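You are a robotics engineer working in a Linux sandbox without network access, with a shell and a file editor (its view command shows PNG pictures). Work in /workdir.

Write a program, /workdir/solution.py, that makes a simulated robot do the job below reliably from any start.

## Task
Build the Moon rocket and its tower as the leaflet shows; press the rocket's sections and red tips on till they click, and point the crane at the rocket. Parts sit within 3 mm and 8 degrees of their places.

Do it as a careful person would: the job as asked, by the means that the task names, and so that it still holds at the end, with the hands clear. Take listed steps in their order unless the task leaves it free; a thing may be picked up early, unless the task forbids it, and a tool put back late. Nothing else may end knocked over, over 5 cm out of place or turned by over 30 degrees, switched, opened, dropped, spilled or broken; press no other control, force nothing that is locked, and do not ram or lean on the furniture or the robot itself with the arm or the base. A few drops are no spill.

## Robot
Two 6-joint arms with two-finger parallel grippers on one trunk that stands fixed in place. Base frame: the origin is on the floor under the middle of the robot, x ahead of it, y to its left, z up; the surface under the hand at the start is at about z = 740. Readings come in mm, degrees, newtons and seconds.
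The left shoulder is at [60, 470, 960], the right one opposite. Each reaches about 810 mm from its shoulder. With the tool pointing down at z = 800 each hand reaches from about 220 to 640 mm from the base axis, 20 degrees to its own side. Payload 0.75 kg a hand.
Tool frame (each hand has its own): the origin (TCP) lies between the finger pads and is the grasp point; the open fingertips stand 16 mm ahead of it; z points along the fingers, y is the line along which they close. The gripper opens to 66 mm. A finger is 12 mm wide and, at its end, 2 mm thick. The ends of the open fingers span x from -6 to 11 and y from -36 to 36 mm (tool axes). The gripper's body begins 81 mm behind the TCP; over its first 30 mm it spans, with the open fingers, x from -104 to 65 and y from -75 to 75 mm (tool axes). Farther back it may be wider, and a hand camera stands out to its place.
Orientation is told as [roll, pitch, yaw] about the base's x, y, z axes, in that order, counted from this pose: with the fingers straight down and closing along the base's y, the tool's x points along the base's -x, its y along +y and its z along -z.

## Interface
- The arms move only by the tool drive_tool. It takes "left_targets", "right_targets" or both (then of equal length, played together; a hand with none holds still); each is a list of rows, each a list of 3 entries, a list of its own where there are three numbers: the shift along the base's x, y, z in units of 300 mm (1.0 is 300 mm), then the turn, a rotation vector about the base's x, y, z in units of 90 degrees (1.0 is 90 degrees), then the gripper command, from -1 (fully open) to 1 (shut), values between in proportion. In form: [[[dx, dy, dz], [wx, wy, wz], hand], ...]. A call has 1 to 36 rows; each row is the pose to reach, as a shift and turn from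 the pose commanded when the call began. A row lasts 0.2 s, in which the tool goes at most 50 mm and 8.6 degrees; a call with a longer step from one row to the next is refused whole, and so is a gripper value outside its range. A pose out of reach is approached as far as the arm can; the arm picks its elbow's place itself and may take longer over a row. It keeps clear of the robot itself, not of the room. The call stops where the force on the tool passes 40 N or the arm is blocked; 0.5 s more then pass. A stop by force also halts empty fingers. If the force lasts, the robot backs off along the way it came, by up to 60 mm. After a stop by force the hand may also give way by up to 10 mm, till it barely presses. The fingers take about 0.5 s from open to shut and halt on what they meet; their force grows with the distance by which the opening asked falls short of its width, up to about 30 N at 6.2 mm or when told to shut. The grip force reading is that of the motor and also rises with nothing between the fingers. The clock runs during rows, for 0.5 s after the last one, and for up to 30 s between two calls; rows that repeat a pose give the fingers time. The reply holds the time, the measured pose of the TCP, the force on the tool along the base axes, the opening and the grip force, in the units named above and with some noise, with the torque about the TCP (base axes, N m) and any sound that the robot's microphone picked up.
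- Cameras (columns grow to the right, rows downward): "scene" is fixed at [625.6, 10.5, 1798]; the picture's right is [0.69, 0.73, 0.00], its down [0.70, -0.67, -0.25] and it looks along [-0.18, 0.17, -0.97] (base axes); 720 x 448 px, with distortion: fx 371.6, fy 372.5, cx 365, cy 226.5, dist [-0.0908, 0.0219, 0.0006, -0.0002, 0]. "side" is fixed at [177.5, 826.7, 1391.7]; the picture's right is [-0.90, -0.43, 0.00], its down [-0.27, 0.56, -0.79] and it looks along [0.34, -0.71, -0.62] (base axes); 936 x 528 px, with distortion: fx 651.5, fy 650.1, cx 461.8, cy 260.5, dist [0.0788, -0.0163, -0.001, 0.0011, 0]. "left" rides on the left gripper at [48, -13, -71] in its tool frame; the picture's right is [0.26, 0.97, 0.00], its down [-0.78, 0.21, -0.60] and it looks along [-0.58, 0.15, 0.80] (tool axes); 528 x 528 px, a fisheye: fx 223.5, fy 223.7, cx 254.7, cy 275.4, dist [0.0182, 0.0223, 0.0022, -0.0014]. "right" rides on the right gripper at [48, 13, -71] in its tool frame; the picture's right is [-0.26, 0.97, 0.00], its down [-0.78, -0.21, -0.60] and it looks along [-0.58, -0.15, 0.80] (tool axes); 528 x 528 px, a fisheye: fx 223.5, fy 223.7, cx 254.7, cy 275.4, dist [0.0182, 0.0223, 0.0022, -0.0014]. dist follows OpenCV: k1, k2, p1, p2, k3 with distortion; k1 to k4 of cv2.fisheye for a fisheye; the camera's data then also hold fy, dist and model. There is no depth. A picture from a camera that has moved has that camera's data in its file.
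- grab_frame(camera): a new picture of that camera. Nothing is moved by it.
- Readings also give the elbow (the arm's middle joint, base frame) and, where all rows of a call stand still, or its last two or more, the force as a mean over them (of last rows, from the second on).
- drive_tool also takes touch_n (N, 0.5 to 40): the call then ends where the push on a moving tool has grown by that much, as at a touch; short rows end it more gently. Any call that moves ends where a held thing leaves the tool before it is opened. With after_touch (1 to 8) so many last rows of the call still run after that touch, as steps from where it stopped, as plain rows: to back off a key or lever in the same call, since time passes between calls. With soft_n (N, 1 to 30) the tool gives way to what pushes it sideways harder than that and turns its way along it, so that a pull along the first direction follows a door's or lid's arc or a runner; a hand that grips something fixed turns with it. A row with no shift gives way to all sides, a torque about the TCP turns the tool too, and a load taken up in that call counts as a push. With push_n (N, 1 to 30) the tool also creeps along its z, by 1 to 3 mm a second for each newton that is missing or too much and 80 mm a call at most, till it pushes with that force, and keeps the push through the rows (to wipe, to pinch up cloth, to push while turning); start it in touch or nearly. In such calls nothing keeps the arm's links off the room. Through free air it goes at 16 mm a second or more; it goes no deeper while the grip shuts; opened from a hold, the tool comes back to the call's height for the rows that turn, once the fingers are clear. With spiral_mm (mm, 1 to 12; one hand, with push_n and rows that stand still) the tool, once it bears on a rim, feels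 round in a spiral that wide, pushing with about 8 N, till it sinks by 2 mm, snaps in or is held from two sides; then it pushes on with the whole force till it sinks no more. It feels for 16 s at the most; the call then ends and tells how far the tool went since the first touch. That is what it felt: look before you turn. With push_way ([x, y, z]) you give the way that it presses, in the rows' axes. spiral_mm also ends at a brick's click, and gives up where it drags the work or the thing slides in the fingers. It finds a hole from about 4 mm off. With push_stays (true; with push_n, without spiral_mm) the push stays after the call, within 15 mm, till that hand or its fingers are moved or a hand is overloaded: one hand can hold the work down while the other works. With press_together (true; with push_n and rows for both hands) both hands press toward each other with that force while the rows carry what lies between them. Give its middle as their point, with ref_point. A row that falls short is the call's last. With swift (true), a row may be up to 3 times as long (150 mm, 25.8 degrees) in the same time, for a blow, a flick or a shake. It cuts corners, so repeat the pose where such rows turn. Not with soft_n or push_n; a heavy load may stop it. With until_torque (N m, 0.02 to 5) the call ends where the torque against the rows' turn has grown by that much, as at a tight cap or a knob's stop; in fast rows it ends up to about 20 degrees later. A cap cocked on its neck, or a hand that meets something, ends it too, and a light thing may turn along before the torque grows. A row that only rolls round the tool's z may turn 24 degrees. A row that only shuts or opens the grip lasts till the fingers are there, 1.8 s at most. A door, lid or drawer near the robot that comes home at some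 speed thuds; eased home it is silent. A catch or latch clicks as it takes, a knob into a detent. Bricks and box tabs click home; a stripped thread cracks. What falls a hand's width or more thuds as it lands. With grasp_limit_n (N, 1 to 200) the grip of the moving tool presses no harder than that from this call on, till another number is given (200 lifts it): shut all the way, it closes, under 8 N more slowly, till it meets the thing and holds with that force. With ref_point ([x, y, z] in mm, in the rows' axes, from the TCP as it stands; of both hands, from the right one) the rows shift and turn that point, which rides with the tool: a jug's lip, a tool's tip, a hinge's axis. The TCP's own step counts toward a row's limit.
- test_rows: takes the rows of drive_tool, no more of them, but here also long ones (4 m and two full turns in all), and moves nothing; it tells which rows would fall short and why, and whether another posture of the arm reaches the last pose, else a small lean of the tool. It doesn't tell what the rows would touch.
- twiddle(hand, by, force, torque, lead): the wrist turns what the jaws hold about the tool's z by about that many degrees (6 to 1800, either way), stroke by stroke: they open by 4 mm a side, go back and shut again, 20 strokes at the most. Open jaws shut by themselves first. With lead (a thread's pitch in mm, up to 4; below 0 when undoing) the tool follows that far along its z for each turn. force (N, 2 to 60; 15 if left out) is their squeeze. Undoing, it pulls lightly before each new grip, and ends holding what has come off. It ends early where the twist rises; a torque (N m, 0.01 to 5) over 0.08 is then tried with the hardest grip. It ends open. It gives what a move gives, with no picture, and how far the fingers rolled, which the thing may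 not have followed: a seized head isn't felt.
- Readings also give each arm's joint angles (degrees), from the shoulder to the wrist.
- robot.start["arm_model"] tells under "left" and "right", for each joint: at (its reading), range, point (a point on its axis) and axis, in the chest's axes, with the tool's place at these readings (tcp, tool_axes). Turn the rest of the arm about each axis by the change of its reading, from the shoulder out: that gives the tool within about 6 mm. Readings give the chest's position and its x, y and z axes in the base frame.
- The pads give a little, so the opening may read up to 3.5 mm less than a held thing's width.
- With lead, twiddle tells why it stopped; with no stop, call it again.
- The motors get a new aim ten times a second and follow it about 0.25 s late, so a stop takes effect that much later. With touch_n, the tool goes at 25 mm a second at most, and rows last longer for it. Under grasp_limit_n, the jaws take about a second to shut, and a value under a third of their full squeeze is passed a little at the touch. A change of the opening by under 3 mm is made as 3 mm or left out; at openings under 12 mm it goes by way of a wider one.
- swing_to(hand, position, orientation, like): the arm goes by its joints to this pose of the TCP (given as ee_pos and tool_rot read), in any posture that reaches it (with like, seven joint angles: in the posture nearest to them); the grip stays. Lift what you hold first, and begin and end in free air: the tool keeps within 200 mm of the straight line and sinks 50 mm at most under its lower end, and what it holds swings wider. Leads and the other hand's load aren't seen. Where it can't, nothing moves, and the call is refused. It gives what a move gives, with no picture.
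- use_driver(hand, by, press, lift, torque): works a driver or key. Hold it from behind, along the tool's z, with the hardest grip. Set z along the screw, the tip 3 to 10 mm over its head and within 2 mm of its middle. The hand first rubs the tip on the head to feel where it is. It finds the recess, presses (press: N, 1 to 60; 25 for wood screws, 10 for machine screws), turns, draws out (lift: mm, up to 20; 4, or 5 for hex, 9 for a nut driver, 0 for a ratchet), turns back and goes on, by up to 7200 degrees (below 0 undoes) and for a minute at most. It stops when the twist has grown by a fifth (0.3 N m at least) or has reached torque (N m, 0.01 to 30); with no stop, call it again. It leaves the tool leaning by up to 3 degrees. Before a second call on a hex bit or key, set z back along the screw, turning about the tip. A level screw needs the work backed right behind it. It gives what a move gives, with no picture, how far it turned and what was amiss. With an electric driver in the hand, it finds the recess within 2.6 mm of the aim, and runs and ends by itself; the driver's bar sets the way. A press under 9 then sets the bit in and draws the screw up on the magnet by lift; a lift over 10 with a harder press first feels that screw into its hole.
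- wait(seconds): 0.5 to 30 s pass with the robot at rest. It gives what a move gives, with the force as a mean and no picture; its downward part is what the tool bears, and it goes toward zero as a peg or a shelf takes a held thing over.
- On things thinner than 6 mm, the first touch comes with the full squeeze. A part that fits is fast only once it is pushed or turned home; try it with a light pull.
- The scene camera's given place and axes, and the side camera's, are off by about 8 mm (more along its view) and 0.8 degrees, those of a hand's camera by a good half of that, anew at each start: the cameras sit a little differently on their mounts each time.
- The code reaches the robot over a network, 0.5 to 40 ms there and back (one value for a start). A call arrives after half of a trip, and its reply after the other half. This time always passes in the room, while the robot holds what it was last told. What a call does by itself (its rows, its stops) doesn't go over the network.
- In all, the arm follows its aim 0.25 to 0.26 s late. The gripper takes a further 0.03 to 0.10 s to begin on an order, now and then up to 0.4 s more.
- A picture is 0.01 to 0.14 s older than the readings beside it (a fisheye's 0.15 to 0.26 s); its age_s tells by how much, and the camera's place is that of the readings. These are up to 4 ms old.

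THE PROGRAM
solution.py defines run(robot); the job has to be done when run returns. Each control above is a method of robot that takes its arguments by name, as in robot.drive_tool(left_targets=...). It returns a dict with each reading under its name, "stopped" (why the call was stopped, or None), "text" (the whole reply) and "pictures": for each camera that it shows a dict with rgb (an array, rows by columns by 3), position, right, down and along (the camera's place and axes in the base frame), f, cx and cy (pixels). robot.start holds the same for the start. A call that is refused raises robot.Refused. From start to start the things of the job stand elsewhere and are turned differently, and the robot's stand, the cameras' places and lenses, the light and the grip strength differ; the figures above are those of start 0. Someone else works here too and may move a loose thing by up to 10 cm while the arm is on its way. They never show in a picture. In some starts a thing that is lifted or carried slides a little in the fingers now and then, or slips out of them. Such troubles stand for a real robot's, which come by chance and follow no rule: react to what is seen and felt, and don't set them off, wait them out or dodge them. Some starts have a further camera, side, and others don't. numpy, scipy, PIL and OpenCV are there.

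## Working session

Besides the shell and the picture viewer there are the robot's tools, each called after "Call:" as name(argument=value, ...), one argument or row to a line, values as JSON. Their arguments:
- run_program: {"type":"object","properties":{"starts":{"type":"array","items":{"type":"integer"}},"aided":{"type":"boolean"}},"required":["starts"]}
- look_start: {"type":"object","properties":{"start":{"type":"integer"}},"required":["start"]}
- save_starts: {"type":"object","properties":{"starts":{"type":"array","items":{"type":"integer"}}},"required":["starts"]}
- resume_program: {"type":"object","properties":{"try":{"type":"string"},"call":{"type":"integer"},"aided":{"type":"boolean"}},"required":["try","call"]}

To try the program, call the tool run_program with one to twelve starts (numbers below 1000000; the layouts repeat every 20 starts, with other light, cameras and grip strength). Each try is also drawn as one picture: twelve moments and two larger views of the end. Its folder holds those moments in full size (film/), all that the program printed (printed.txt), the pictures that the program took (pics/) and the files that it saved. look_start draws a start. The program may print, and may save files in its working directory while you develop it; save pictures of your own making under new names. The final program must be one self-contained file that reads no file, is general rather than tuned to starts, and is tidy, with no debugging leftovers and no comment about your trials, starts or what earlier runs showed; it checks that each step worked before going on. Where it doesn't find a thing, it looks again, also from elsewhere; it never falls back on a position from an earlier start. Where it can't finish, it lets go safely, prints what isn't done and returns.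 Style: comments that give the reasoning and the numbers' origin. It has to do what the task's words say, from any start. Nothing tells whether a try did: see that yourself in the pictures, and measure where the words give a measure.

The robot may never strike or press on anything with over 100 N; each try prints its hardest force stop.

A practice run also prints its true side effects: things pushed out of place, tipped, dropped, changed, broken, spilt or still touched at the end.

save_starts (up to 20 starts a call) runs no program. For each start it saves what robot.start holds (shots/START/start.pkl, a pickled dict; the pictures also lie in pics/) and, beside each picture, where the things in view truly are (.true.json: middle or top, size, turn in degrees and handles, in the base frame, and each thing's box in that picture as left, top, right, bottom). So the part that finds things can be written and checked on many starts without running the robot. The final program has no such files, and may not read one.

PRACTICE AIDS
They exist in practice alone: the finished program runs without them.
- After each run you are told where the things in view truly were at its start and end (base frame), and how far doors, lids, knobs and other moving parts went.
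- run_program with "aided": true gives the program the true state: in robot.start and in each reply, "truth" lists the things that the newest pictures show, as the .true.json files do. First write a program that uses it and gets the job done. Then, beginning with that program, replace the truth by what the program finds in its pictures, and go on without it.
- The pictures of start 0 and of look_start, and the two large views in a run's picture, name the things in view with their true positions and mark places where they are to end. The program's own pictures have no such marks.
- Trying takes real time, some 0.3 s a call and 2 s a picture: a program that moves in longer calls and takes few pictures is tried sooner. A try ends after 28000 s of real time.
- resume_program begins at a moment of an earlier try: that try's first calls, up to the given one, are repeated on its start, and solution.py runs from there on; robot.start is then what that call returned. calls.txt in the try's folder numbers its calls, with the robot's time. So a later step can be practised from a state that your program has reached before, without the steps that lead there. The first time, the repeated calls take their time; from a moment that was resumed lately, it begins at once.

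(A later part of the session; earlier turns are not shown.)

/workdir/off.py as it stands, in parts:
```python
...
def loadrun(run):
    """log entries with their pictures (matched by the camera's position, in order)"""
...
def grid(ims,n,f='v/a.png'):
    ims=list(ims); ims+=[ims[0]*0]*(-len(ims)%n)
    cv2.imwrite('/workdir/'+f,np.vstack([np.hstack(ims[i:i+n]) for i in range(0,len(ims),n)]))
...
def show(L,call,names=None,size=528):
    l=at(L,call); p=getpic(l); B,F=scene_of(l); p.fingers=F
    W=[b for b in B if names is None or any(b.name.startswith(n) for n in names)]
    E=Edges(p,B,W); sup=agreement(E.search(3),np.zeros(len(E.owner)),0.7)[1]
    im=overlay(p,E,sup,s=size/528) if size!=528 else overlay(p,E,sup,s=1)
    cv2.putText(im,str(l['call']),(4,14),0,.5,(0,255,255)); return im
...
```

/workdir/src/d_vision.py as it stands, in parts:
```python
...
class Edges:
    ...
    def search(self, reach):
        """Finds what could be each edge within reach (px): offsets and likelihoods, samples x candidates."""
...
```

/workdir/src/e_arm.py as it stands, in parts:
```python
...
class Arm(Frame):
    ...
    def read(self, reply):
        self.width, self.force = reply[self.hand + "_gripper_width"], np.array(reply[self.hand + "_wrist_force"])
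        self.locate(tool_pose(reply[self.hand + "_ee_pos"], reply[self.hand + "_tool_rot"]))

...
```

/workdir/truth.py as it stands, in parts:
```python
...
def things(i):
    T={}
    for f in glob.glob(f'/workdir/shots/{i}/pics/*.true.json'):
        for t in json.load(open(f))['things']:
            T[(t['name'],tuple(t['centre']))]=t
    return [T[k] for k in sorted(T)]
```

```bash
cd /workdir; cat src/k_build.py; cat ex/dbg.py; cat off.py; cat build.py
```

```text
# ------------------------------------------------------------------ building

class Builder(Surveyor):
    TRIES = 8  # mishaps that one group of steps may have before the job is given up
    PUSHES = 5, 10, 16, 21, 26, 30, 34, 37  # N; push fits take up to about 25

    def __init__(self, robot):
        super().__init__(robot)
        self.groups = leaflet_steps()
        self.origin = None  # where the held part was taken from

    def lose(self, part, why):
        if part not in self.lost:
            self.lost.append(part)
        return Mishap(f"the {part.name} {why}")

    # -------------------------------------------------------------- taking a part

    def sight(self, arm, part, doubt):
        """Makes sure that a loose part is still about where it was, and refines its pose."""
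        picture, before = self.shoot(arm), part.local
        share, count = self.look(picture, {part: resting_spread(part, doubt)}, (8 + 3 * doubt, 4), 600).seen(part)
        if share < self.FOUND and (count > 25 or doubt > 2):
            part.local = before
            raise self.lose(part, "isn't where it was")
        return picture, share

    def faces_other_way(self, picture, part, share):
        """From afar a fin looks much the same both ways round; this turns it round if that fits a near picture better."""
        before = part.T
        part.T = before @ turn("z", 180)
        if Fit([picture], self.things, [part], {part: resting_spread(part, 3)}, None, (17, 4), 600).seen(part)[0] > share:
            return True
        part.T = before
        return False

    def holds(self, arm):
        """The pads give by up to 3.5 mm, and empty fingers shut to about nothing."""
        return abs(arm.width + 1.5 - KINDS[arm.held.name].width) < 5 and arm.width > 1.2

    def inspect(self, arm, doubt, base=None):
        """Makes sure that the part is still in the fingers, and finds how it sits there and where its base is."""
        part, picture = arm.held, self.shoot(arm)
        if not self.holds(arm):
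            raise Mishap(f"the {part.name} isn't in the fingers")
        before = part.local
        for size, reach, guesses in ((doubt, (9, 3), 300), (7, (30, 9, 3), 3000)):
            # The pads let it slide between them and swivel about their line, but little else.
            free = {part: spread_about(arm.T @ GRIP_POINT, part.T, size, 0.3, size, 0.4, 1.5 * size, 0.4)}
            # A built part stands a little off its place, by the play of all joints below it.
            fit = self.look(picture, {**free, **({base: spread(0.4, 0.4, 0.2)} if base else {})}, reach, guesses)
            if fit.seen(part)[0] > self.FOUND or fit.seen(part)[1] < 15:
                return fit
            part.local = before
        raise Mishap(f"the {part.name} has shifted in the fingers")

    def take(self, part, leg):
        arm, kind = leg.arm, KINDS[part.name]

        def above(height):
            return leaned(arm, shift(0, 0, height) @ part.T @ leg.hold, part.T[:3, 3] + (0, 0, height))

        part.T = part.T @ leg.spin
        arm.opening = kind.opening
        self.travel(arm, above(leg.rise + 25))
        picture, share = self.sight(arm, part, 3)
        if part.name == "fin" and lean_of(part.T) < 30 and self.faces_other_way(picture, part, share):
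            raise Mishap("the fin faces the other way")
        self.check_on_others(picture, part)
        if any(body in self.loose and norm(body.T[:2, 3] - part.T[:2, 3]) < 200 for body in self.lost):
            raise Mishap(f"something near the {part.name} has been moved")
        self.move(arm, above(leg.rise), 8, rest=2)
        self.sight(arm, part, 1)
        self.correct(arm, above(leg.rise), (kind.opening - kind.width) / 5, 4)
        try:
            self.move(arm, above(1), 5, rest=2, free=False, touch_n=14)
            # Friction may keep the hand up to 6 mm high; a fingertip that lands on the part keeps it 11 or more.
            if arm.T[2, 3] > above(9)[2, 3]:
                raise self.lose(part, "was in the fingers' way")
            self.sight(arm, part, 0.6)
        except Mishap:
            self.move(arm, shift(0, 0, leg.rise) @ arm.T, 5, free=False)
            raise
        self.correct(arm, above(0), 1.5)
        self.grip(arm, 0, kind.force)
        if part.parent in self.landmarks:  # the light tray follows a fin that is pulled aside in its holder
            self.loosen(part.parent, 3 if part.name == "fin" else 0.5)
        self.origin, arm.held = part.T, part
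        part.attach(arm)
        # Shutting has centred the part between the fingers and squared it to them.
        miss = gap(inverse(leg.hold @ GRIP_POINT), inverse(GRIP_POINT) @ part.local)
        swivel = GRIP_POINT @ pose(axes=rotation((0, miss[4], 0))) @ inverse(leg.hold @ GRIP_POINT)
        grip = (leg.hold @ GRIP_POINT)[:3, 3]
        part.local = shift(*(apply(part.local, grip) - apply(swivel, grip)) * (1, 0, 1)) @ swivel
        if not self.holds(arm):
            self.release(arm, self.origin, None, leg.rise)
            raise self.lose(part, "wasn't gripped")
        self.move(arm, leaned(arm, shift(0, 0, 20) @ arm.T, part.T[:3, 3] + (0, 0, 20)), 5, rest=2)
        self.inspect(arm, 1.2)

    # -------------------------------------------------------------- putting it down

    def let_go(self, arm, T, parent):
        """Opens the fingers; the part is then taken to be at T."""
        part, arm.held = arm.held, None
        self.grip(arm, KINDS[part.name].opening)
        part.attach(parent)
        part.T = T

    def release(self, arm, T, parent, rise):
        """Lets go of the part and lifts the fingers clear of it."""
        self.let_go(arm, T, parent)
        self.move(arm, leaned(arm, shift(0, 0, rise) @ arm.T, T[:3, 3] + (0, 0, rise)), 5, rest=2)

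    def price(self, arm, place, rise):
        """How awkward it is to bring the held part down to a pose as it now sits in the fingers (inf: impossible)."""
        part, outline = arm.held, self.outlines[arm]
        tools = [shift(0, 0, height) @ place @ inverse(part.local) for height in (3, rise)]
        others = [body for body in self.things + self.obstacles if body is not part]
        room = min(outline.room(arm.angles(tool), KINDS[part.name].opening, others) for tool in tools)
        return strain(arm, np.array(tools)).max() + 8 * (1 - min(room, 1)) ** 2 if room > outline.LEAST / 2 else np.inf

    def set_down(self, arm, spot, rise):
        part = arm.held

        def above(height):
            return leaned(arm, shift(0, 0, height) @ spot @ inverse(part.local), spot[:3, 3] + (0, 0, height))

        self.travel(arm, above(25))
        with contextlib.suppress(Mishap):  # it is lowered till it bears, however it sits
            self.inspect(arm, 2.5)
        self.move(arm, above(5), 6)
        self.correct(arm, above(5), 2, 1)
        self.move(arm, above(-2), 1.5, free=False)
        self.press(arm, [2, 5, 8], lambda: part.T[2, 3] < spot[2, 3] + 0.5)
        self.release(arm, pose((*part.T[:2, 3], spot[2, 3]), spot[:3, :3]), None, rise)
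        self.settle_on_floor(part)
        self.sight(arm, part, 1.5)

    def put_away(self, arm):
        """Frees a hand after a mishap, by setting its part down where that is easiest."""
        part, kind = arm.held, KINDS[arm.held.name]
        if not self.holds(arm):
            floor = floor_under(self.landmarks, part.T[None, :2, 3])[0][0]
            self.release(arm, upright(*part.T[:2, 3], floor), None, 10)
            self.lose(part, "has slipped out")
            return
        others = [body for body in self.things + self.obstacles if body is not part]
        spots = [rest.T @ spin for rest in resting_places(self.landmarks, others, kind) for spin in kind.spins]
        spots += [self.origin] * (part.name != "fin")  # a fin might miss its narrow holder
        spots.sort(key=lambda spot: strain(arm, spot @ inverse(part.local)) + norm(spot[:3, 3] - part.T[:3, 3]) / 300)
        rise = kind.shape.high[2] + 22 - inverse(part.local)[2, 3]
        spot = next((spot for spot in spots[:300] if self.price(arm, spot, rise) < 6), self.origin)
        self.set_down(arm, spot, max(rise, 35))

    def base_of(self, step):
        return step.base.part if step.base else self.pad

    def mount(self, leg):
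        """Brings the held part onto its peg or into its slot, presses it home and lets go."""
        arm, part, step = leg.arm, leg.arm.held, leg.station.step
        base = self.base_of(step)

        def seat(aside=0.0):
            return base.T @ shift(aside) @ step.local @ leg.end_spin

        def above(height, aside=0.0):
            place = shift(0, 0, height) @ seat(aside)
            return leaned(arm, place @ inverse(part.local), place[:3, 3])

        def height():
            return part.T[2, 3] - seat()[2, 3]

        def entered():
            return height() < step.entry - 3.2  # deeper than the bevels of peg and socket allow for a miss

        def look(doubt):
            fit = self.inspect(arm, doubt, base if step.base else None)
            if self.pad in self.lost:
                raise Mishap("the pad has been moved")
            if step.base and self.missed(fit, base):
                raise Mishap(f"the {step.base.title} isn't in its place")

        self.sounds.clear()
        self.travel(arm, above(step.entry + 25, step.aside))
        look(2.5)
        if self.price(arm, seat(), step.entry + 8) == np.inf:
            raise Mishap(f"the {part.name} sits too far askew in the fingers")
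        self.move(arm, above(step.entry + 4, step.aside), 6, rest=2)
        for radii in ((), (1, 1.8), (1.2, 2.2), (0.8, 1.5, 2.8), (1.2, 2, 3.5), (0.8, 1.5, 2.5)):
            look(0.8)
            self.correct(arm, above(step.entry + 3.5), 0.9, 3)
            self.move(arm, above(step.entry - 3), 1.5, free=False)
            if not entered():
                self.press(arm, [4, 8], entered)
            for radius in radii:
                if not entered():
                    self.stir(arm, above(step.entry - 1), radius, 6)
                    self.press(arm, [8], entered)
            if entered():
                break
            self.move(arm, above(step.entry + 6), 3, rest=2, free=False)
        else:
            raise Mishap(f"the {step.title} didn't find its seat")
        if height() > 8:
            self.move(arm, above(1), 2.5, free=False)
        if step.clicks:
            # A hand that sinks past the seat without a click is sliding down the part.
            self.press(arm, self.PUSHES[1:], lambda: self.clicked() or height() < -2.5)
        else:
            self.press(arm, self.PUSHES[:4], lambda: height() < 0.5)
        self.loosen(self.pad, 0.7)
        tool = above(0)
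        self.let_go(arm, seat(), base)
        if step.clicks and not self.clicked():
            self.push_on_shoulder(arm, part, tool)
        self.move(arm, leaned(arm, shift(0, 0, leg.end_rise) @ tool, part.T[:3, 3] + (0, 0, leg.end_rise)), 5, rest=2)
        self.confirm(arm, part, step, self.clicked() or not step.clicks)

    def clicked(self):
        return any("snap" in sound or "click" in sound for sound in self.sounds)

    def push_on_shoulder(self, arm, part, tool):
        """Presses a part home whose fit is tighter than the pads' friction: with the fingertips, beside its neck."""
        kind = KINDS[part.name]
        height, opening = kind.neck
        finger = apply(inverse(part.T) @ tool, self.outlines[arm].finger + (0, opening / 2, 0))
        lowest = finger[norm(finger[:, :2]) < kind.width / 2 + 2, 2].min(initial=height)

        def poised():
            place = shift(0, 0, height + 3.5 - lowest) @ part.T
            return leaned(arm, place @ inverse(grasp), place[:3, 3])

        grasp = inverse(tool) @ part.T
        self.move(arm, poised(), 5, rest=2)
        self.look(self.shoot(arm), {part: spread(0.5, 0.5, 0.5)})
        self.correct(arm, poised(), 1.2, 3)
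        self.grip(arm, opening, 16)
        self.press(arm, self.PUSHES, lambda: self.clicked() or arm.T[2, 3] < poised()[2, 3] - 11)
        self.grip(arm, kind.opening)

    def confirm(self, arm, part, step, home):
        """Looks whether a part that was let go is in its place; if not, it counts as loose again."""
        seat = part.local
        picture = self.shoot(arm)
        share, count = self.look(picture, {part: spread(1, 1, 3, 1, 1)}, (14, 3), 600).seen(part)
        miss = gap(seat, part.local)
        if count > 25 and share < self.MISSED:
            raise self.lose(part, "isn't in its place")
        if not home or miss[2] > 2.5:
            raise Mishap(f"the {step.title} isn't home")
        part.local, step.part = step.local, part
        self.loose.remove(part)

    # -------------------------------------------------------------- the whole job

    def advance(self, steps):
        """Makes one carry toward any of these steps."""
        self.recover()
        kind, bodies = KINDS[steps[0].name], self.things + self.obstacles
        parts = [part for part in self.loose if part.name == kind.name]
        if not parts:
            self.search([kind.name], self.pad.T[:3, 3])
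            return
        # A part that lies has the fewest ways to a place, so it gets the first choice.
        parts = [part for part in parts if lean_of(part.T) > 30] or parts
        goals = [Station(self.base_of(step).T @ step.local, step.entry + 8, step) for step in steps]
        plans = []
        for part in parts:
            rests = resting_places(self.landmarks, [body for body in bodies if body is not part], kind)
            plans.append((*Planner(list(self.outlines.values()), part, goals, rests, bodies).plan(), part))
        _, leg, part = min(plans, key=lambda plan: plan[0])
        if leg is None:
            raise self.lose(part, "can't be brought to its place by either hand")
        self.work_with(leg.arm)
        self.take(part, leg)
        if leg.station.step:
            self.mount(leg)
        else:
            self.set_down(leg.arm, leg.station.T @ leg.end_spin, leg.end_rise)

    def free_hands(self):
        for arm in self.arms:
            if arm.held:
                self.put_away(arm)

    def build(self):
        for group in self.groups:
            mishaps = 0
            while any(step.part is None for step in group):
                try:
                    self.free_hands()
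                    self.advance([step for step in group if step.part is None])
                except (Mishap, self.robot.Refused) as mishap:
                    mishaps += 1
                    if mishaps == self.TRIES:
                        raise
                    print(f"Trying again: {mishap}.")

    def withdraw(self):
        """Sets down what is held and takes both hands clear, as far as that can be done."""
        for action in [self.free_hands] + [functools.partial(self.park, arm) for arm in self.arms]:
            with contextlib.suppress(Mishap, self.robot.Refused):
                action()


def run(robot):
    builder = Builder(robot)
    try:
        builder.survey()
        builder.build()
    except (Mishap, robot.Refused) as mishap:
        print(f"Giving up: {mishap}.")
    builder.withdraw()
    undone = [step.title for group in builder.groups for step in group if step.part is None]
    print("Not done: " + ", ".join(undone) if undone else "The rocket and its tower are built.")
import pickle,time,traceback
np.set_printoptions(precision=1,suppress=True,linewidth=200)
LOG=[]; DRV=[]; OUT=open('log.txt','w'); CALLS=[0]
class Proxy:
    def __init__(s,robot): s.r=robot; s.start=robot.start; s.Refused=robot.Refused
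    def __getattr__(s,n):
        f=getattr(s.r,n)
        def g(**k):
            r=f(**k); CALLS[0]+=1
            x=[l for l in r.get('text','').split('\n') if l and not l.startswith(('left_','right_','time','chest','left joints allow','right joints allow','left joint a','right joint a'))]
            if x and n!='grab_frame': print('%4d         !!'%CALLS[0],x,file=OUT,flush=True)
            return r
        return g
def note(b,*a): print('%4d %5.0f'%(CALLS[0],b.reply['time']),*a,file=OUT,flush=True)
def dd(d): return np.r_[d[:3],np.degrees(d[3:])]
def hook(cls,name):
    def deco(f):
        orig=getattr(cls,name); setattr(cls,name,lambda self,*a,**k: f(orig,self,*a,**k))
    return deco
def held_err(b,arm):
    leg=getattr(b,'leg',None)
    if not arm.held or not leg: return ''
    st=leg.station.step; G=(b.base_of(st).T@st.local if st else leg.station.T)@leg.end_spin; d=dd(gap(G,arm.held.T))
    return 'part %s'%d if norm(d[:2])<30 else ''
@hook(Rig,'follow')
def _(orig,b,arm,path,rest=1,free=True,**o):
    q0,c0,l0=arm.q,arm.chain.angles(arm.command),arm.bias.copy(); orig(b,arm,path,rest,free,**o)
    DRV.append(dict(call=CALLS[0],hand=arm.hand,q0=q0,c0=c0,path=np.array(path),cmd=arm.chain.angles(arm.command),q=arm.q,slack=arm.slack,lead=l0,free=free,rest=rest,stop=b.reply['stopped'],F=arm.force,J=arm.chain.jacobian(arm.q)))
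@hook(Rig,'move')
def _(orig,b,arm,goal,*a,**k):
    orig(b,arm,goal,*a,**k); note(b,'  move',dd(gap(goal,arm.T))[:3],held_err(b,arm),'F',arm.force)
@hook(Rig,'stir')
def _(orig,b,arm,c,r,f):
    orig(b,arm,c,r,f); note(b,'  stir',r,held_err(b,arm),'F',arm.force)
@hook(Rig,'grip')
def _(orig,b,arm,w,*a):
    T=arm.T; orig(b,arm,w,*a); note(b,'  grip',w,'->',arm.width,b.reply[arm.hand+'_grasp_force'],dd(gap(T,arm.T))[:3])
@hook(Rig,'press')
def _(orig,b,arm,forces,done=lambda:False):
    def d(): note(b,'    pressing',held_err(b,arm),'F',arm.force,'w',arm.width); return done()
    orig(b,arm,forces,d); note(b,'  pressed',forces,held_err(b,arm),'F',arm.force)
@hook(Surveyor,'travel')
def _(orig,b,arm,goal):
    orig(b,arm,goal); note(b,' travel',arm.hand,goal[:3,3].round(),dd(gap(goal,arm.T))[:3],'q',np.degrees(arm.q).round(),'bias',np.degrees(arm.bias))
@hook(Surveyor,'look')
def _(orig,b,pic,free=None,*a,**k):
    arm=pic.parent; T=arm.T; B={x:x.local for x in free or {}}; P=[x.T for x in b.landmarks]
    f=orig(b,pic,free,*a,**k)
    note(b,'  look',*['%s %.2f/%d'%(x.name[0],*f.seen(x))+(' MOVED%s'%dd(gap(p,x.T))[[0,1,5]] if norm(gap(p,x.T))>2 else '') for x,p in zip(b.landmarks,P) if f.seen(x)[1]>10],'arm',dd(gap(T,arm.T))[:3],*['| %s %.2f/%d %s'%(x.name,*f.seen(x),dd(gap(B[x],x.local))) for x in B],held_err(b,arm),'LOST %s'%[x.name for x in b.lost] if b.lost else '')
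    LOG.append(dict(call=CALLS[0],pic={k:v for k,v in pic.data.items() if k!='rgb'},T=pic.T,hand=arm.hand,q=arm.q,width=arm.width,tool=arm.T,bodies=[(x.name,x.T,getattr(x.parent,'hand',None)) for x in b.things]))
    return f
@hook(Finder,'find')
def _(orig,f,views,*a):
    t=time.process_time(); body,share=orig(f,views,*a)
    print('           FIND',f.name,'%.2f'%share,*((body.T[:3,3].round(),'yaw %.0f lean %.0f'%(yaw_of(body.T),lean_of(body.T))) if body else ()),'views',len(views),'cpu %.1f'%(time.process_time()-t),file=OUT,flush=True); return body,share
@hook(Builder,'take')
def _(orig,b,part,leg):
    b.leg=leg; h=leg.hold
    note(b,'TAKE',part.name,part.T[:3,3].round(),'lean %.0f'%lean_of(part.T),leg.arm.hand,'tilt %.0f'%bearing([-h[2,2],h[:3,2]@np.cross(h[:3,1],(0,0,1))]),'grip',(h@GRIP_POINT)[:3,3],'to',leg.station.step.title if leg.station.step else leg.station.T[:3,3].round())
    orig(b,part,leg)
for _n in ('mount','set_down','put_away','search','relocate','confirm','push_on_shoulder'):
    hook(Builder,_n)(lambda orig,b,*a,_n=_n: (note(b,' '+_n.upper()),orig(b,*a))[1])
@hook(Mishap,'__init__')
def _(orig,e,*a): orig(e,*a); print('%4d       MISHAP'%CALLS[0],*a,file=OUT,flush=True)
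_run=run
def run(robot):
    t=time.time()
    try: _run(Proxy(robot))
    finally:
        pickle.dump(LOG,open('log.pkl','wb')); pickle.dump(DRV,open('drv.pkl','wb')); print('real %.0f cpu %.0f'%(time.time()-t,time.process_time()),file=OUT,flush=True)
from lib import *
def loadlog(run): return pickle.load(open(f'/workdir/runs/{run}/log.pkl','rb'))
def pic(l): p=Picture(l['pic']); p.T=l['T']; return p
def rect(p,T,x0,x1,z0,z1,s=5,face=True,gamma=.7,grid=10,y=0,plan=False):
    """picture on the plane through T's z axis that faces the camera (or its xz plane)"""
    if face: e=apply(inverse(T),p.T[:3,3]); T=T@turn('z',bearing(e)+90)
    X,Z=np.meshgrid(np.arange(x0,x1,1/s),np.arange(z1,z0,-1/s))
    uv=p.project(apply(T,np.stack([X,Z,X*0+y] if plan else [X,X*0+y,Z],-1))).astype(np.float32)
    im=cv2.remap(p.rgb[...,::-1],uv[...,0],uv[...,1],cv2.INTER_CUBIC); im=(255*np.clip(im/255,0,1)**gamma).astype(np.uint8)
    for x in range(-(-x0//grid)*grid,x1,grid):
        u=int((x-x0)*s); cv2.putText(im,str(x),(u-8,10),0,.35,(0,255,255))
        for z in range(-(-z0//grid)*grid,z1,grid): cv2.drawMarker(im,(u,int((z1-z)*s)),(255,255,0),0,4)
    for z in range(-(-z0//grid)*grid,z1,grid): cv2.putText(im,str(z),(0,int((z1-z)*s)+3),0,.35,(0,255,255))
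    return im
import json
def loadrun(run):
    """log entries with their pictures (matched by the camera's position, in order)"""
    L=pickle.load(open(f'/workdir/runs/{run}/log.pkl','rb'))
    J=[(f,json.load(open(f))) for f in sorted(glob.glob(f'/workdir/runs/{run}/pics/*.json'),key=lambda f:int(f.split('/')[-1].split('_')[0])) if not f.endswith('true.json')]
    J=[(f,j) for f,j in J if 'position' in j and ('left' in f.split('/')[-1] or 'right' in f.split('/')[-1])]; k=0
    for l in L:
        for i in list(range(k,len(J)))+list(range(k)):
            if norm(np.array(J[i][1]['position'])-l['pic']['position'])<.06: l['file']=J[i][0][:-5]+'.png'; k=i; break
        else: l['file']=None
    return L
def getpic(l):
    p=Picture({**l['pic'],'rgb':cv2.imread(l['file'])[...,::-1]}); p.T=l['T']; return p
def shape_of(n): return SHAPES[n] if n in SHAPES else pad_shape() if n=='pad' else tray_shape(n.split()[0])
def scene_of(l):
    B=[Body(n,shape_of(n),T) for n,T,h in l['bodies']]
    F=[Body('finger',s,l['tool']@shift(0,side*l['width']/2,0)) for side in (-1,1) for s in finger_shapes(side)]
    return B,F
def at(L,call): return min(L,key=lambda l:abs(l['call']-call))
def crop(p,E,body,sup=None,size=420,m=25,plain=False):
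    px=p.project(apply(body.T,np.vstack([s.corners for s in body.shape.solids]))); c=(px.min(0)+px.max(0))/2; r=int((px.max(0)-px.min(0)).max()/2+m)
    x0,y0=int(np.clip(c[0]-r,0,max(0,528-2*r))),int(np.clip(c[1]-r,0,max(0,528-2*r))); s=size/(2*r)
    im=cv2.resize((255*(p.rgb[y0:y0+2*r,x0:x0+2*r,::-1]/255)**.8).astype(np.uint8),(size,size),interpolation=cv2.INTER_CUBIC)
    if E is not None and not plain:
        E.place()
        for i,(u,v) in enumerate(E.pixels):
            col=(255,255,0) if sup is None else ((0,255,0) if sup[i]>.15 else (255,0,255))
            if E.weight[i]<1: col=tuple(c*.6 for c in col)
            cv2.circle(im,(int((u-x0+.5)*s*16-8),int((v-y0+.5)*s*16-8)),20,col,-1,cv2.LINE_AA,4)
    return im
def grid(ims,n,f='v/a.png'):
    ims=list(ims); ims+=[ims[0]*0]*(-len(ims)%n)
    cv2.imwrite('/workdir/'+f,np.vstack([np.hstack(ims[i:i+n]) for i in range(0,len(ims),n)]))
def load(f): return Picture({**json.load(open(f[:-4]+'.json')),'rgb':cv2.imread(f)[...,::-1]})
def gmap(v,n):
    g=v.gain[PAINT[n]].reshape(v.size); return (np.dstack([np.maximum(-g,0)*.6,np.maximum(g,0),np.maximum(g,0)])*255).astype(np.uint8)
def show(L,call,names=None,size=528):
    l=at(L,call); p=getpic(l); B,F=scene_of(l); p.fingers=F
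    W=[b for b in B if names is None or any(b.name.startswith(n) for n in names)]
    E=Edges(p,B,W); sup=agreement(E.search(3),np.zeros(len(E.owner)),0.7)[1]
    im=overlay(p,E,sup,s=size/528) if size!=528 else overlay(p,E,sup,s=1)
    cv2.putText(im,str(l['call']),(4,14),0,.5,(0,255,255)); return im
def showc(L,call,name,near=None,size=380,m=25,plain=False,also=()):
    l=at(L,call); p=getpic(l); B,F=scene_of(l); p.fingers=F
    C=[b for b in B if b.name==name]; b=min(C,key=lambda b:norm(b.T[:2,3]-(l['tool'][:2,3] if near is None else near)))
    E=Edges(p,B,[b]+[x for x in B if x.name in also]); sup=agreement(E.search(3),np.zeros(len(E.owner)),0.7)[1] if len(E.owner) else None
    im=crop(p,E,b,sup,size,m,plain); cv2.putText(im,str(l['call']),(4,14),0,.5,(0,255,255)); return im
"""build.py [extra.py ...] : concatenates src/*.py (+ extras) into solution.py"""
import sys,glob
files=sorted(glob.glob('/workdir/src/*.py'))+sys.argv[1:]
open('/workdir/solution.py','w').write('\n\n\n'.join(open(f).read().strip('\n') for f in files)+'\n')
```

```bash
cd /workdir; head -75 runs/016_start23/log.txt | cut -c1-230; ls runs/016_start23 runs/016_start23/pics | head -60
```

```text
   3     9  travel left [ 280.  520. 1040.] [-0.6  0.3  0.4] q [ 13. -25. 118.  -0.  87.  13.] bias [-0.1  0.   0.   0.  -0.1 -0.1]
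   4    14  travel right [ 280. -520. 1040.] [ 1.3 -0.9 -0.5] q [-13. -25. 118.   0.  87. -13.] bias [ 0.1 -0.1  0.1 -0.   0.1  0.1]
           FIND leaflet 0.52 [661.  86. 740.] yaw 0 lean 0 views 1 cpu 0.2
           FIND green tray 0.90 [394. 234. 740.] yaw 178 lean 0 views 1 cpu 0.2
           FIND blue tray 0.89 [ 391. -327.  740.] yaw 179 lean 0 views 1 cpu 0.2
           FIND pad 0.96 [408. -80. 740.] yaw 90 lean 0 views 1 cpu 0.3
   6    22  travel right [ 362. -132.  980.] [-1.   0.2  0.9] q [48. 13. 89. -0. 68.  0.] bias [ 0.   0.1 -0.1 -0.   0.2 -0.1]
   7    22   look g 0.49/57 MOVED[-17.8  12.5  -3.6] b 0.79/164 MOVED[-4.4  8.2 -3.2] p 0.97/357 MOVED[ 6.5  6.7 -3.2] arm [ 2.7 -9.3 -0.9]  
   8    26  travel right [ 368. -125.  950.] [0.6 0.6 0.7] q [ 42.  12. 100.  21.  50. -56.] bias [-0.   0.   0.   0.1  0.1 -0.1]
   9    26   look g 0.70/99 MOVED[ 3.5 -3.7  1.1] b 0.89/138 MOVED[ 8.5 -3.2  0.2] p 0.89/437 MOVED[ 6.6 -3.2  0.2] arm [ 8.3 -4.2 -0.9]  
  10    32  travel right [ 368. -125.  950.] [-1.4 -0.5 -1. ] q [ 56.  13.  96. -16.  55.  45.] bias [-0.  -0.  -0.  -0.   0.1  0.2]
  11    32   look g 0.79/76 MOVED[-1.9 -4.3  0.2] b 0.78/148 MOVED[ 1.7 -4.6  0.3] p 0.97/556 MOVED[ 0.3 -4.1  0.4] arm [ 3.3 -4.4  0. ]  
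  12    36  travel right [ 332. -354.  950.] [ 0.1  1.2 -0.4] q [ 26. -14. 127.  -1.  55.  -0.] bias [-0.1 -0.1 -0.   0.   0.2 -0.2]
  13    36   look g 1.00/10 b 0.59/235 p 0.85/138 arm [-0.7 -0.1 -0.2]  
  14    39  travel right [ 332. -354.  925.] [-0.9 -0.2  0.8] q [ 31. -10. 128. -10.  54.  49.] bias [-0.2 -0.   0.   0.2 -0.  -0.3]
  15    39   look b 0.70/251 p 0.99/214 arm [-0.6  1.7  1.2]  
  16    45  travel right [ 332. -354.  925.] [ 1.8 -2.2 -0.7] q [ 21.  -9. 128.   8.  53. -50.] bias [ 0.  -0.1  0.1 -0.   0.1 -0. ]
  17    45   look g 0.76/50 b 0.67/250 p 0.81/253 arm [-0.7  1.5  0. ]  
  18    49  travel right [ 332. -354.  905.] [-0.4 -1.   0. ] q [ 26.   3. 118.  -1.  67.  -1.] bias [ 0.  -0.  -0.  -0.   0.1  0.1]
  19    49   look b 0.66/217 p 0.82/18 arm [-0.5  0.  -0.1]  
  20    54  travel right [ 280. -520. 1040.] [-0.4  0.3  0.7] q [-10. -25. 118.  -1.  85. -13.] bias [-0.1  0.1  0.   0.   0.   0. ]
  21    61  travel left [338.  42. 980.] [-1.8 -0.2 -1.4] q [-57.  24.  72.   0.  74.  -0.] bias [ 0.   0.  -0.1 -0.  -0.   0.1]
  22    61   look g 0.64/107 MOVED[-11.6   4.8   0.5] b 0.84/57 MOVED[-5.1  5.7  0.7] p 0.96/345 MOVED[-7.9  6.   0.7] arm [ 7.  -5.2  1.6]  
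  23    65  travel left [336.  41. 950.] [-0.4 -0.5  0.8] q [-64.  19.  90.  21.  54. -57.] bias [ 0.1  0.1 -0.1 -0.   0.1  0.1]
  24    65   look g 0.59/116 MOVED[-5.   0.9  0.2] b 0.98/45 p 0.97/467 MOVED[-3.1  1.   0.4] arm [-0.5  2.9 -2. ]  
  25    71  travel left [336.  41. 950.] [-0.3  0.1 -0.3] q [-53.  21.  85. -13.  60.  39.] bias [ 0.   0.  -0.1 -0.1  0.   0.1]
  26    71   look g 0.95/64 MOVED[-2.9  0.5  0.2] b 0.86/101 p 0.96/455 arm [-3.2 -1.4 -1. ]  
  27    75  travel left [299. 285. 950.] [1.6 0.5 2.7] q [-38. -14. 127.   1.  57.  -5.] bias [-0.  -0.   0.2 -0.1 -0.2  0.1]
  28    75   look g 0.37/240 MOVED[ 1.5 -1.5 -0. ] p 0.97/43 arm [ 2.3 -0.2  3.1]  
  29    79  travel left [299. 285. 925.] [ 0.3  0.  -0.2] q [-33. -10. 129.  -8.  54.  45.] bias [-0.1  0.   0.1  0.1 -0.1 -0.3]
  30    79   look g 0.53/250 b 0.83/109 p 0.96/274 arm [ 0.9 -0.9 -0.6]  
  31    84  travel left [299. 285. 925.] [-1.6  0.1 -1. ] q [-44. -10. 129.  11.  54. -56.] bias [ 0.1 -0.1  0.  -0.1 -0.   0.1]
  32    84   look g 0.44/234 p 1.00/168 arm [ 0.6 -1.2 -0.4]  
  33    88  travel left [299. 285. 905.] [0.6 0.3 1. ] q [-38.   2. 119.   1.  68.  -5.] bias [-0.  -0.1  0.1 -0.1 -0.1  0. ]
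  34    88   look g 0.37/215 p 0.98/82 arm [-0.2  0.5  1.1]  
           FIND first 0.25 [413. 309. 744.] yaw -6 lean 0 views 12 cpu 3.4
           FIND second 0.31 [383. 331. 777.] yaw 76 lean 100 views 12 cpu 3.9
           FIND tail 0.80 [398. 300. 744.] yaw -3 lean 0 views 12 cpu 4.7
           FIND tower 0.29 [246. 345. 766.] yaw 93 lean 101 views 12 cpu 5.0
           FIND tower 0.40 [250. 351. 753.] yaw -18 lean 88 views 12 cpu 5.1
           FIND booster 0.36 [491. 284. 744.] yaw -7 lean 0 views 12 cpu 3.2
           FIND booster 0.36 [490. 284. 744.] yaw 5 lean 0 views 12 cpu 3.0
           FIND ring 0.30 [ 304. -258.  744.] yaw -3 lean 0 views 12 cpu 2.7
           FIND third 0.28 [ 298. -263.  744.] yaw 8 lean 0 views 12 cpu 2.8
           FIND crane 0.37 [ 394. -374.  744.] yaw -84 lean 0 views 12 cpu 4.1
           FIND tip 0.30 [242. 290. 757.] yaw -112 lean 96 views 12 cpu 2.8
           FIND tip 0.32 [242. 289. 759.] yaw -112 lean 102 views 12 cpu 2.7
           FIND fin 0.94 [332. 292. 744.] yaw -93 lean 2 views 12 cpu 1.8
           FIND fin 0.91 [327. 197. 744.] yaw -93 lean 2 views 12 cpu 1.8
           FIND fin 0.91 [289. 294. 744.] yaw -93 lean 1 views 12 cpu 1.7
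           FIND fin 0.37 [257. 312. 747.] yaw 87 lean 87 views 12 cpu 4.3
           FIND capsule 0.38 [ 301. -245.  758.] yaw 96 lean 95 views 12 cpu 2.5
           FIND escape 0.12 [224. 298. 755.] yaw -79 lean 104 views 12 cpu 2.3
  34    88  SEARCH
  35   121  travel left [297. 285. 950.] [-0.5 -0.6 -0.6] q [-39. -14. 128.   1.  56.  -5.] bias [-0.  -0.1  0.1  0.  -0.   0. ]
  36   121   look g 0.43/239 p 0.94/53 arm [-0.3 -0.2 -0.3]  
  37   125  travel left [297. 285. 925.] [ 0.3  1.5 -0.9] q [-34. -10. 130.  -7.  53.  44.] bias [-0.1 -0.1 -0.  -0.   0.1 -0. ]
  38   125   look g 0.59/252 b 0.84/104 p 0.96/276 arm [ 0.1 -0.5 -0.9]  
  39   131  travel left [297. 285. 925.] [-0.7  1.   0.4] q [-43. -10. 129.  10.  54. -55.] bias [-0.  -0.  -0.  -0.1  0.1  0.1]
  40   131   look g 0.44/236 p 0.98/170 arm [ 0.3 -0.9  0.3]  
  41   135  travel left [297. 285. 905.] [-0.1  0.   0.8] q [-38.   2. 119.   1.  68.  -4.] bias [-0.  -0.1  0.1 -0.  -0.1 -0.1]
  42   135   look g 0.43/215 p 0.98/92 arm [0.5 0.2 0.3]  
           FIND first 0.58 [497. 296. 740.] yaw 4 lean 0 views 4 cpu 1.0
           FIND second 0.14 [223. 188. 775.] yaw -104 lean 101 views 4 cpu 1.4
           FIND tower 0.32 [241. 240. 756.] yaw -25 lean 91 views 4 cpu 2.1
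           FIND tower 0.31 [243. 344. 755.] yaw 7 lean 90 views 4 cpu 2.1
           FIND booster 0.28 [236. 259. 763.] yaw 106 lean 96 views 4 cpu 1.1
           FIND booster 0.22 [227. 254. 744.] yaw -77 lean 77 views 4 cpu 1.2
           FIND ring 0.61 [490. 298. 744.] yaw 1 lean 0 views 4 cpu 1.0
           FIND third 0.16 [236. 209. 744.] yaw -3 lean 0 views 4 cpu 1.6
           FIND crane 0.18 [230. 279. 744.] yaw -75 lean 0 views 4 cpu 2.5
           FIND tip 0.30 [236. 256. 758.] yaw -128 lean 97 views 4 cpu 1.5
           FIND tip 0.29 [240. 272. 758.] yaw -114 lean 98 views 4 cpu 1.6
           FIND fin 0.41 [256. 270. 748.] yaw 88 lean 91 views 4 cpu 2.2
           FIND capsule 0.62 [494. 220. 774.] yaw -11 lean 170 views 4 cpu 1.3
runs/016_start23:
calls.txt
drv.pkl
film
film.png
log.pkl
log.txt
pics
printed.txt
solution.py

runs/016_start23/pics:
000_left.json
000_left.png
000_right.json
000_right.png
000_scene.json
000_scene.png
000_side.json
000_side.png
007_scene.json
007_scene.png
010_right.json
010_right.png
012_right.json
012_right.png
015_right.json
015_right.png
017_right.json
017_right.png
020_right.json
020_right.png
023_right.json
023_right.png
025_right.json
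025_right.png
030_left.json
030_left.png
032_left.json
032_left.png
035_left.json
035_left.png
037_left.json
037_left.png
040_left.json
040_left.png
043_left.json
043_left.png
045_left.json
045_left.png
048_left.json
048_left.png
050_left.json
050_left.png
053_left.json
053_left.png
055_left.json
055_left.png
058_left.json
058_left.png
```

```bash
cd /workdir; cat truth.py lib.py; python -c "
from truth import *
for t in things(3): print(t)
" | cut -c1-200
```

```text
import json,glob
def things(i):
    T={}
    for f in glob.glob(f'/workdir/shots/{i}/pics/*.true.json'):
        for t in json.load(open(f))['things']:
            T[(t['name'],tuple(t['centre']))]=t
    return [T[k] for k in sorted(T)]
import glob,pickle,sys,time
for _f in sorted(glob.glob('/workdir/src/*.py')): exec(compile(open(_f).read(),_f,'exec'))
np.set_printoptions(precision=2,suppress=True,linewidth=200)
from mont import mont,zoom
def overlay(pic,edges,support=None,s=2,box=None,gamma=.8):
    x0,y0,x1,y1=box or (0,0,pic.rgb.shape[1],pic.rgb.shape[0])
    x0,y0=max(0,int(x0)),max(0,int(y0)); x1,y1=int(x1),int(y1)
    im=zoom(pic.rgb[...,::-1].astype(np.uint8),(x0,y0,x1,y1),s,gamma,0)
    edges.place()
    for i,(u,v) in enumerate(edges.pixels):
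        col=(255,255,0) if support is None else ((0,255,0) if support[i]>.15 else (255,0,255))
        if edges.weight[i]<1: col=tuple(c*.6 for c in col)
        cv2.circle(im,(int((u-x0+.5)*s*16-8),int((v-y0+.5)*s*16-8)),int(14 if s<3 else 18),col,-1,cv2.LINE_AA,4)
    return im
{'name': 'black interstage ring', 'centre': [298.0, -253.0, 756.0], 'size': [49.0, 49.0, 25.0], 'yaw': -90.0, 'tilt': 0, 'foot_top_z': [744.0, 769.0], 'box': [69, 147, 101, 181]}
{'name': 'first stage', 'centre': [481.0, 306.0, 788.0], 'size': [49.0, 49.0, 89.0], 'yaw': -91.0, 'tilt': 0, 'foot_top_z': [744.0, 833.0]}
{'name': 'launch pad', 'centre': [405.0, -68.0, 758.0], 'size': [230.0, 150.0, 36.0], 'yaw': 90.0, 'tilt': 0, 'foot_top_z': [740.0, 776.0], 'box': [105, 169, 232, 268]}
{'name': 'red tail fin', 'centre': [279.0, 205.0, 761.0], 'size': [54.0, 8.0, 33.0], 'yaw': -91.0, 'tilt': 0, 'foot_top_z': [744.0, 777.0], 'box': [309, 178, 343, 194]}
{'name': 'red tail fin', 'centre': [281.0, 300.0, 761.0], 'size': [54.0, 8.0, 33.0], 'yaw': -91.0, 'tilt': 0, 'foot_top_z': [744.0, 777.0], 'box': [353, 193, 385, 210]}
{'name': 'red tail fin', 'centre': [321.0, 204.0, 761.0], 'size': [54.0, 8.0, 33.0], 'yaw': -91.0, 'tilt': 0, 'foot_top_z': [744.0, 777.0], 'box': [302, 200, 335, 216]}
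{'name': 'red tail fin', 'centre': [323.0, 299.0, 761.0], 'size': [54.0, 8.0, 33.0], 'yaw': -91.0, 'tilt': 0, 'foot_top_z': [744.0, 777.0], 'box': [346, 213, 377, 229]}
{'name': 'second stage', 'centre': [482.0, -253.0, 776.0], 'size': [49.0, 49.0, 65.0], 'yaw': -90.0, 'tilt': 0, 'foot_top_z': [744.0, 809.0]}
{'name': 'silver capsule', 'centre': [298.0, -327.0, 761.0], 'size': [25.0, 25.0, 34.0], 'yaw': -90.0, 'tilt': 0, 'foot_top_z': [744.0, 778.0], 'box': [47, 155, 67, 174]}
{'name': 'strap-on booster', 'centre': [481.0, 171.0, 797.0], 'size': [26.0, 26.0, 106.0], 'yaw': -91.0, 'tilt': 0, 'foot_top_z': [744.0, 850.0], 'box': [272, 267, 291, 307]}
{'name': 'strap-on booster', 'centre': [483.0, 231.0, 797.0], 'size': [26.0, 26.0, 106.0], 'yaw': -91.0, 'tilt': 0, 'foot_top_z': [744.0, 850.0], 'box': [298, 272, 320, 311]}
{'name': 'tail section', 'centre': [389.0, 308.0, 765.0], 'size': [60.0, 60.0, 43.0], 'yaw': -91.0, 'tilt': 0, 'foot_top_z': [744.0, 787.0], 'box': [337, 233, 369, 265]}
{'name': 'third stage', 'centre': [390.0, -245.0, 767.0], 'size': [34.0, 34.0, 47.0], 'yaw': -90.0, 'tilt': 0, 'foot_top_z': [744.0, 791.0], 'box': [77, 197, 102, 221]}
{'name': 'tower section', 'centre': [485.0, -390.0, 800.0], 'size': [27.0, 27.0, 112.0], 'yaw': -90.0, 'tilt': 0, 'foot_top_z': [744.0, 856.0]}
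{'name': 'tower section', 'centre': [485.0, -330.0, 800.0], 'size': [27.0, 27.0, 112.0], 'yaw': -90.0, 'tilt': 0, 'foot_top_z': [744.0, 856.0]}
{'name': 'yellow crane', 'centre': [395.0, -389.0, 759.0], 'size': [109.0, 26.0, 30.0], 'yaw': -80.0, 'tilt': 0, 'foot_top_z': [744.0, 774.0], 'box': [24, 197, 61, 219]}
```

```bash
cd /workdir; export OMP_NUM_THREADS=1; python -c "
from off import *
L=loadrun('016_start23')
grid([show(L,c,size=400) for c in (13,15,19,28,30,34)],3)
"
```

```text
(no output)
```

View /workdir/v/a.png

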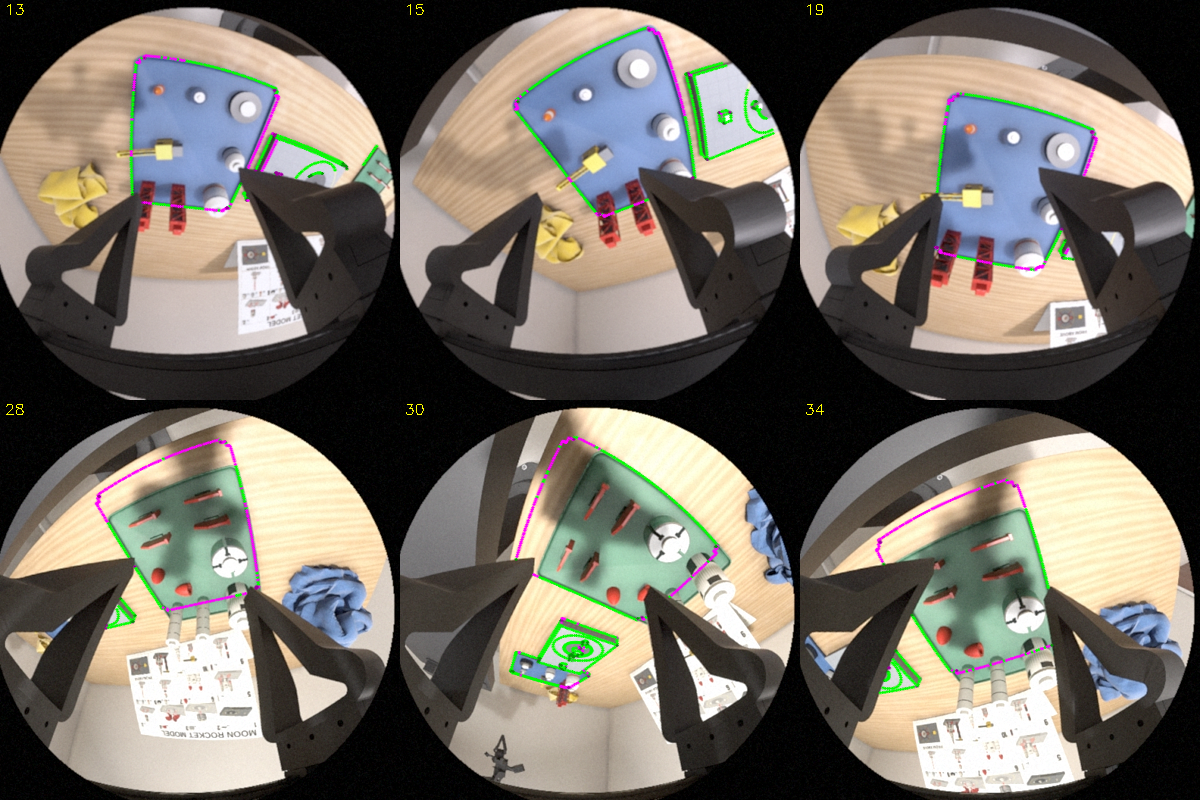

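```bash
cd /workdir; python - <<'E'
import re,numpy as np
for r in ('016_start21','016_start22','016_start25','015_start21','015_start22','015_start25'):
    t=open(f'runs/{r}/log.txt').read()
    for n in 'gbp':
        v=np.array([(float(a),int(b)) for l in t.split('\n') if ' look ' in l for a,b in re.findall(r' %s (\d\.\d\d)/(\d+)'%n,l.split('arm')[0])])
        big=v[v[:,1]>100,0]; sm=v[(v[:,1]>40)&(v[:,1]<=100),0]
        print(r,n,len(big),np.percentile(big,[2,10,50,90]).round(2) if len(big) else '',len(sm),np.percentile(sm,[2,10,50,90]).round(2) if len(sm) else '')
    print('  reloc',t.count('RELOCATE'))
E
grep -n -B4 "RELOCATE" runs/016_start21/log.txt | cut -c1-200 | head -40
```

```text
016_start21 g 70 [0.46 0.54 0.9  0.97] 32 [0.59 0.69 0.91 0.98]
016_start21 b 50 [0.39 0.44 0.68 0.88] 37 [0.6  0.7  0.9  0.99]
016_start21 p 121 [0.67 0.77 0.94 0.99] 20 [0.56 0.6  0.94 1.  ]
  reloc 4
016_start22 g 57 [0.43 0.54 0.83 0.96] 40 [0.58 0.7  0.92 0.96]
016_start22 b 48 [0.44 0.48 0.78 0.93] 35 [0.49 0.69 0.85 0.95]
016_start22 p 74 [0.58 0.73 0.94 0.98] 27 [0.69 0.73 0.86 0.93]
  reloc 1
016_start25 g 41 [0.37 0.42 0.71 0.94] 41 [0.44 0.66 0.92 0.97]
016_start25 b 80 [0.43 0.55 0.91 0.94] 38 [0.41 0.45 0.84 0.95]
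016_start25 p 92 [0.54 0.65 0.91 0.98] 13 [0.63 0.7  0.85 0.99]
  reloc 1
015_start21 g 46 [0.71 0.78 0.89 0.96] 75 [0.63 0.79 0.95 1.  ]
015_start21 b 27 [0.42 0.51 0.94 0.96] 55 [0.63 0.67 0.96 1.  ]
015_start21 p 105 [0.7  0.77 0.97 0.99] 7 [0.66 0.69 0.72 0.83]
  reloc 0
015_start22 g 40 [0.49 0.72 0.88 0.98] 28 [0.64 0.76 0.94 1.  ]
015_start22 b 10 [0.51 0.68 0.79 0.87] 26 [0.8  0.86 0.94 1.  ]
015_start22 p 74 [0.66 0.71 0.93 0.98] 16 [0.7  0.74 0.96 0.99]
  reloc 8
015_start25 g 57 [0.58 0.61 0.78 0.95] 17 [0.68 0.74 0.83 0.96]
015_start25 b 8 [0.48 0.48 0.76 0.89] 16 [0.85 0.88 0.92 0.96]
015_start25 p 37 [0.73 0.74 0.85 0.96] 35 [0.64 0.66 0.79 0.94]
  reloc 0
360- 306   578   grip 42.0 -> 42.2 0.2 [-0.2  0.6 -0.3]
361- 307   579   move [ 2.1 -1.3 13. ]  F [ 0.4  0.4 -2.8]
362- 307   579  CONFIRM
363- 308   579   look b 0.97/94 p 0.98/316 arm [ 0.4 -0.1  0.2] | tip 1.00/75 [-0.9 -0.1 -2.4 -0.3  0.6 -0. ]  LOST ['green tray']
364: 308   579  RELOCATE
--
478- 409   753   grip 51.0 -> 50.9 0.1 [0. 0. 0.]
479- 410   756   move [ 0.4 -0.9 -3.2]  F [-2.5 -5.8 -2.4]
480- 410   756  CONFIRM
481- 411   756   look g 0.95/115 p 0.94/273 arm [ 0.5 -0.1  0.3] | third 0.83/206 [ 0.  -0.2  0.4 -0.1  0.2 -0. ]  LOST ['blue tray']
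482: 411   756  RELOCATE
--
728- 640  1176   grip 42.4 -> 42.2 0.2 [ 0.1 -0.  -1.7]
729- 641  1179   move [ 1.2  0.2 -1. ]  F [ 0.9  0.9 -2.2]
730- 641  1179  CONFIRM
731- 642  1179   look g 0.95/154 p 0.83/127 arm [-0.6 -0.3  0.6] | tower 0.82/100 [-1.   2.1 -0.1  0.6  1.   0. ]  LOST ['blue tray']
732: 642  1179  RELOCATE
--
757- 664  1229   pressed [2, 5, 8] part [ 2.3  1.5 -0.7 -0.2 -0.3 -0.2] F [-0.8 -1.7  1. ]
758- 665  1230   grip 42.0 -> 42.2 0.1 [-0.2 -0.3  0.1]
759- 666  1232   move [ 1.  -0.1 -0.2]  F [-0.5 -0.1 -2.8]
760- 667  1232   look g 0.96/65 p 0.75/161 arm [ 0.3 -0.2  0.7] | crane 0.84/128 [ 0.7  0.8  0.   0.   0.  -0.4]  LOST ['blue tray']
761: 667  1232  RELOCATE
```

```bash
cd /workdir; export OMP_NUM_THREADS=1; grep -n "LOST" runs/016_start21/log.txt | awk '{print $1,$2}' | head -40 | tr '\n' ' '; grep -E " look .*b 0\.[34]" runs/016_start21/log.txt | cut -c1-120 | head -20; python -c "
from off import *
import re
L=loadrun('016_start21')
t=open('runs/016_start21/log.txt').read().split('\n')
C=[int(l.split()[0]) for l in t if re.search(r' look .*[bg] 0\.[34]\d/\d\d\d',l)]
print(C)
C=C[::max(1,len(C)//6)][:6]
grid([show(L,c,size=400) for c in C],3)
"
```

```text
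324: 275 325: 275 327: 277 331: 281 334: 283 336: 285 348: 296 363: 308 366: 310 368: 312 370: 314 459: 393 460: 393 464: 397 467: 399 469: 401 481: 411 484: 413 486: 415 488: 417 709: 623 710: 623 713: 626 716: 628 718: 630 731: 642 734: 644 736: 646 738: 648 744: 653 745: 653 747: 655 750: 658 753: 660 760: 667 763: 669 765: 671 767: 673   17    45   look g 0.90/88 b 0.46/243 p 0.88/287 arm [-0.   0.4  0.2]  
 419   778   look b 0.44/176 MOVED[-0.5 -2.3 -0.9] arm [0.1 0.3 0.3] | capsule 0.94/86 [-2.   1.5  0.   0.   0.  -0. ]  
 508   931   look b 0.36/118 MOVED[ 2.8 -1.4  0.4] p 0.63/11 arm [0.3 0.1 0.3] | escape 0.88/28 [-3.4  0.8  0.   0.   0.
 510   933   look b 0.39/140 arm [ 0.2  0.1 -0.7] | escape 0.83/38 [0.4 0.  0.  0.  0.  0. ]  
 599  1105   look g 0.97/35 b 0.49/190 p 0.98/195 arm [-0.3  0.2  0.1] | tower 0.96/73 [0.4 0.1 0.  0.  0.  0.2]  
 608  1123   look g 0.93/190 b 0.39/39 p 0.94/152 arm [-0.6  0.3 -0.1] | tower 0.84/130 [-0.   0.1  0.1  0.1  0.  -0.2] 
 619  1144   look g 0.97/69 b 0.41/159 p 0.99/177 arm [-0.8 -0.2  0.6] | tower 0.94/85 [-0.3 -6.7  0.   0.   0.   1.7]  
 621  1146   look g 0.98/85 b 0.40/164 p 0.96/182 arm [ 0.  -0.4  0.5] | tower 0.88/99 [0.1 0.4 0.  0.  0.  0.3]  
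 651  1207   look b 0.39/261 arm [ 0.1  0.  -0.1] | crane 0.94/115 [-1.8  2.4  0.   0.   0.  -0.3]  
[17, 30, 91, 273, 419, 508, 510, 599, 619, 621, 651]
```

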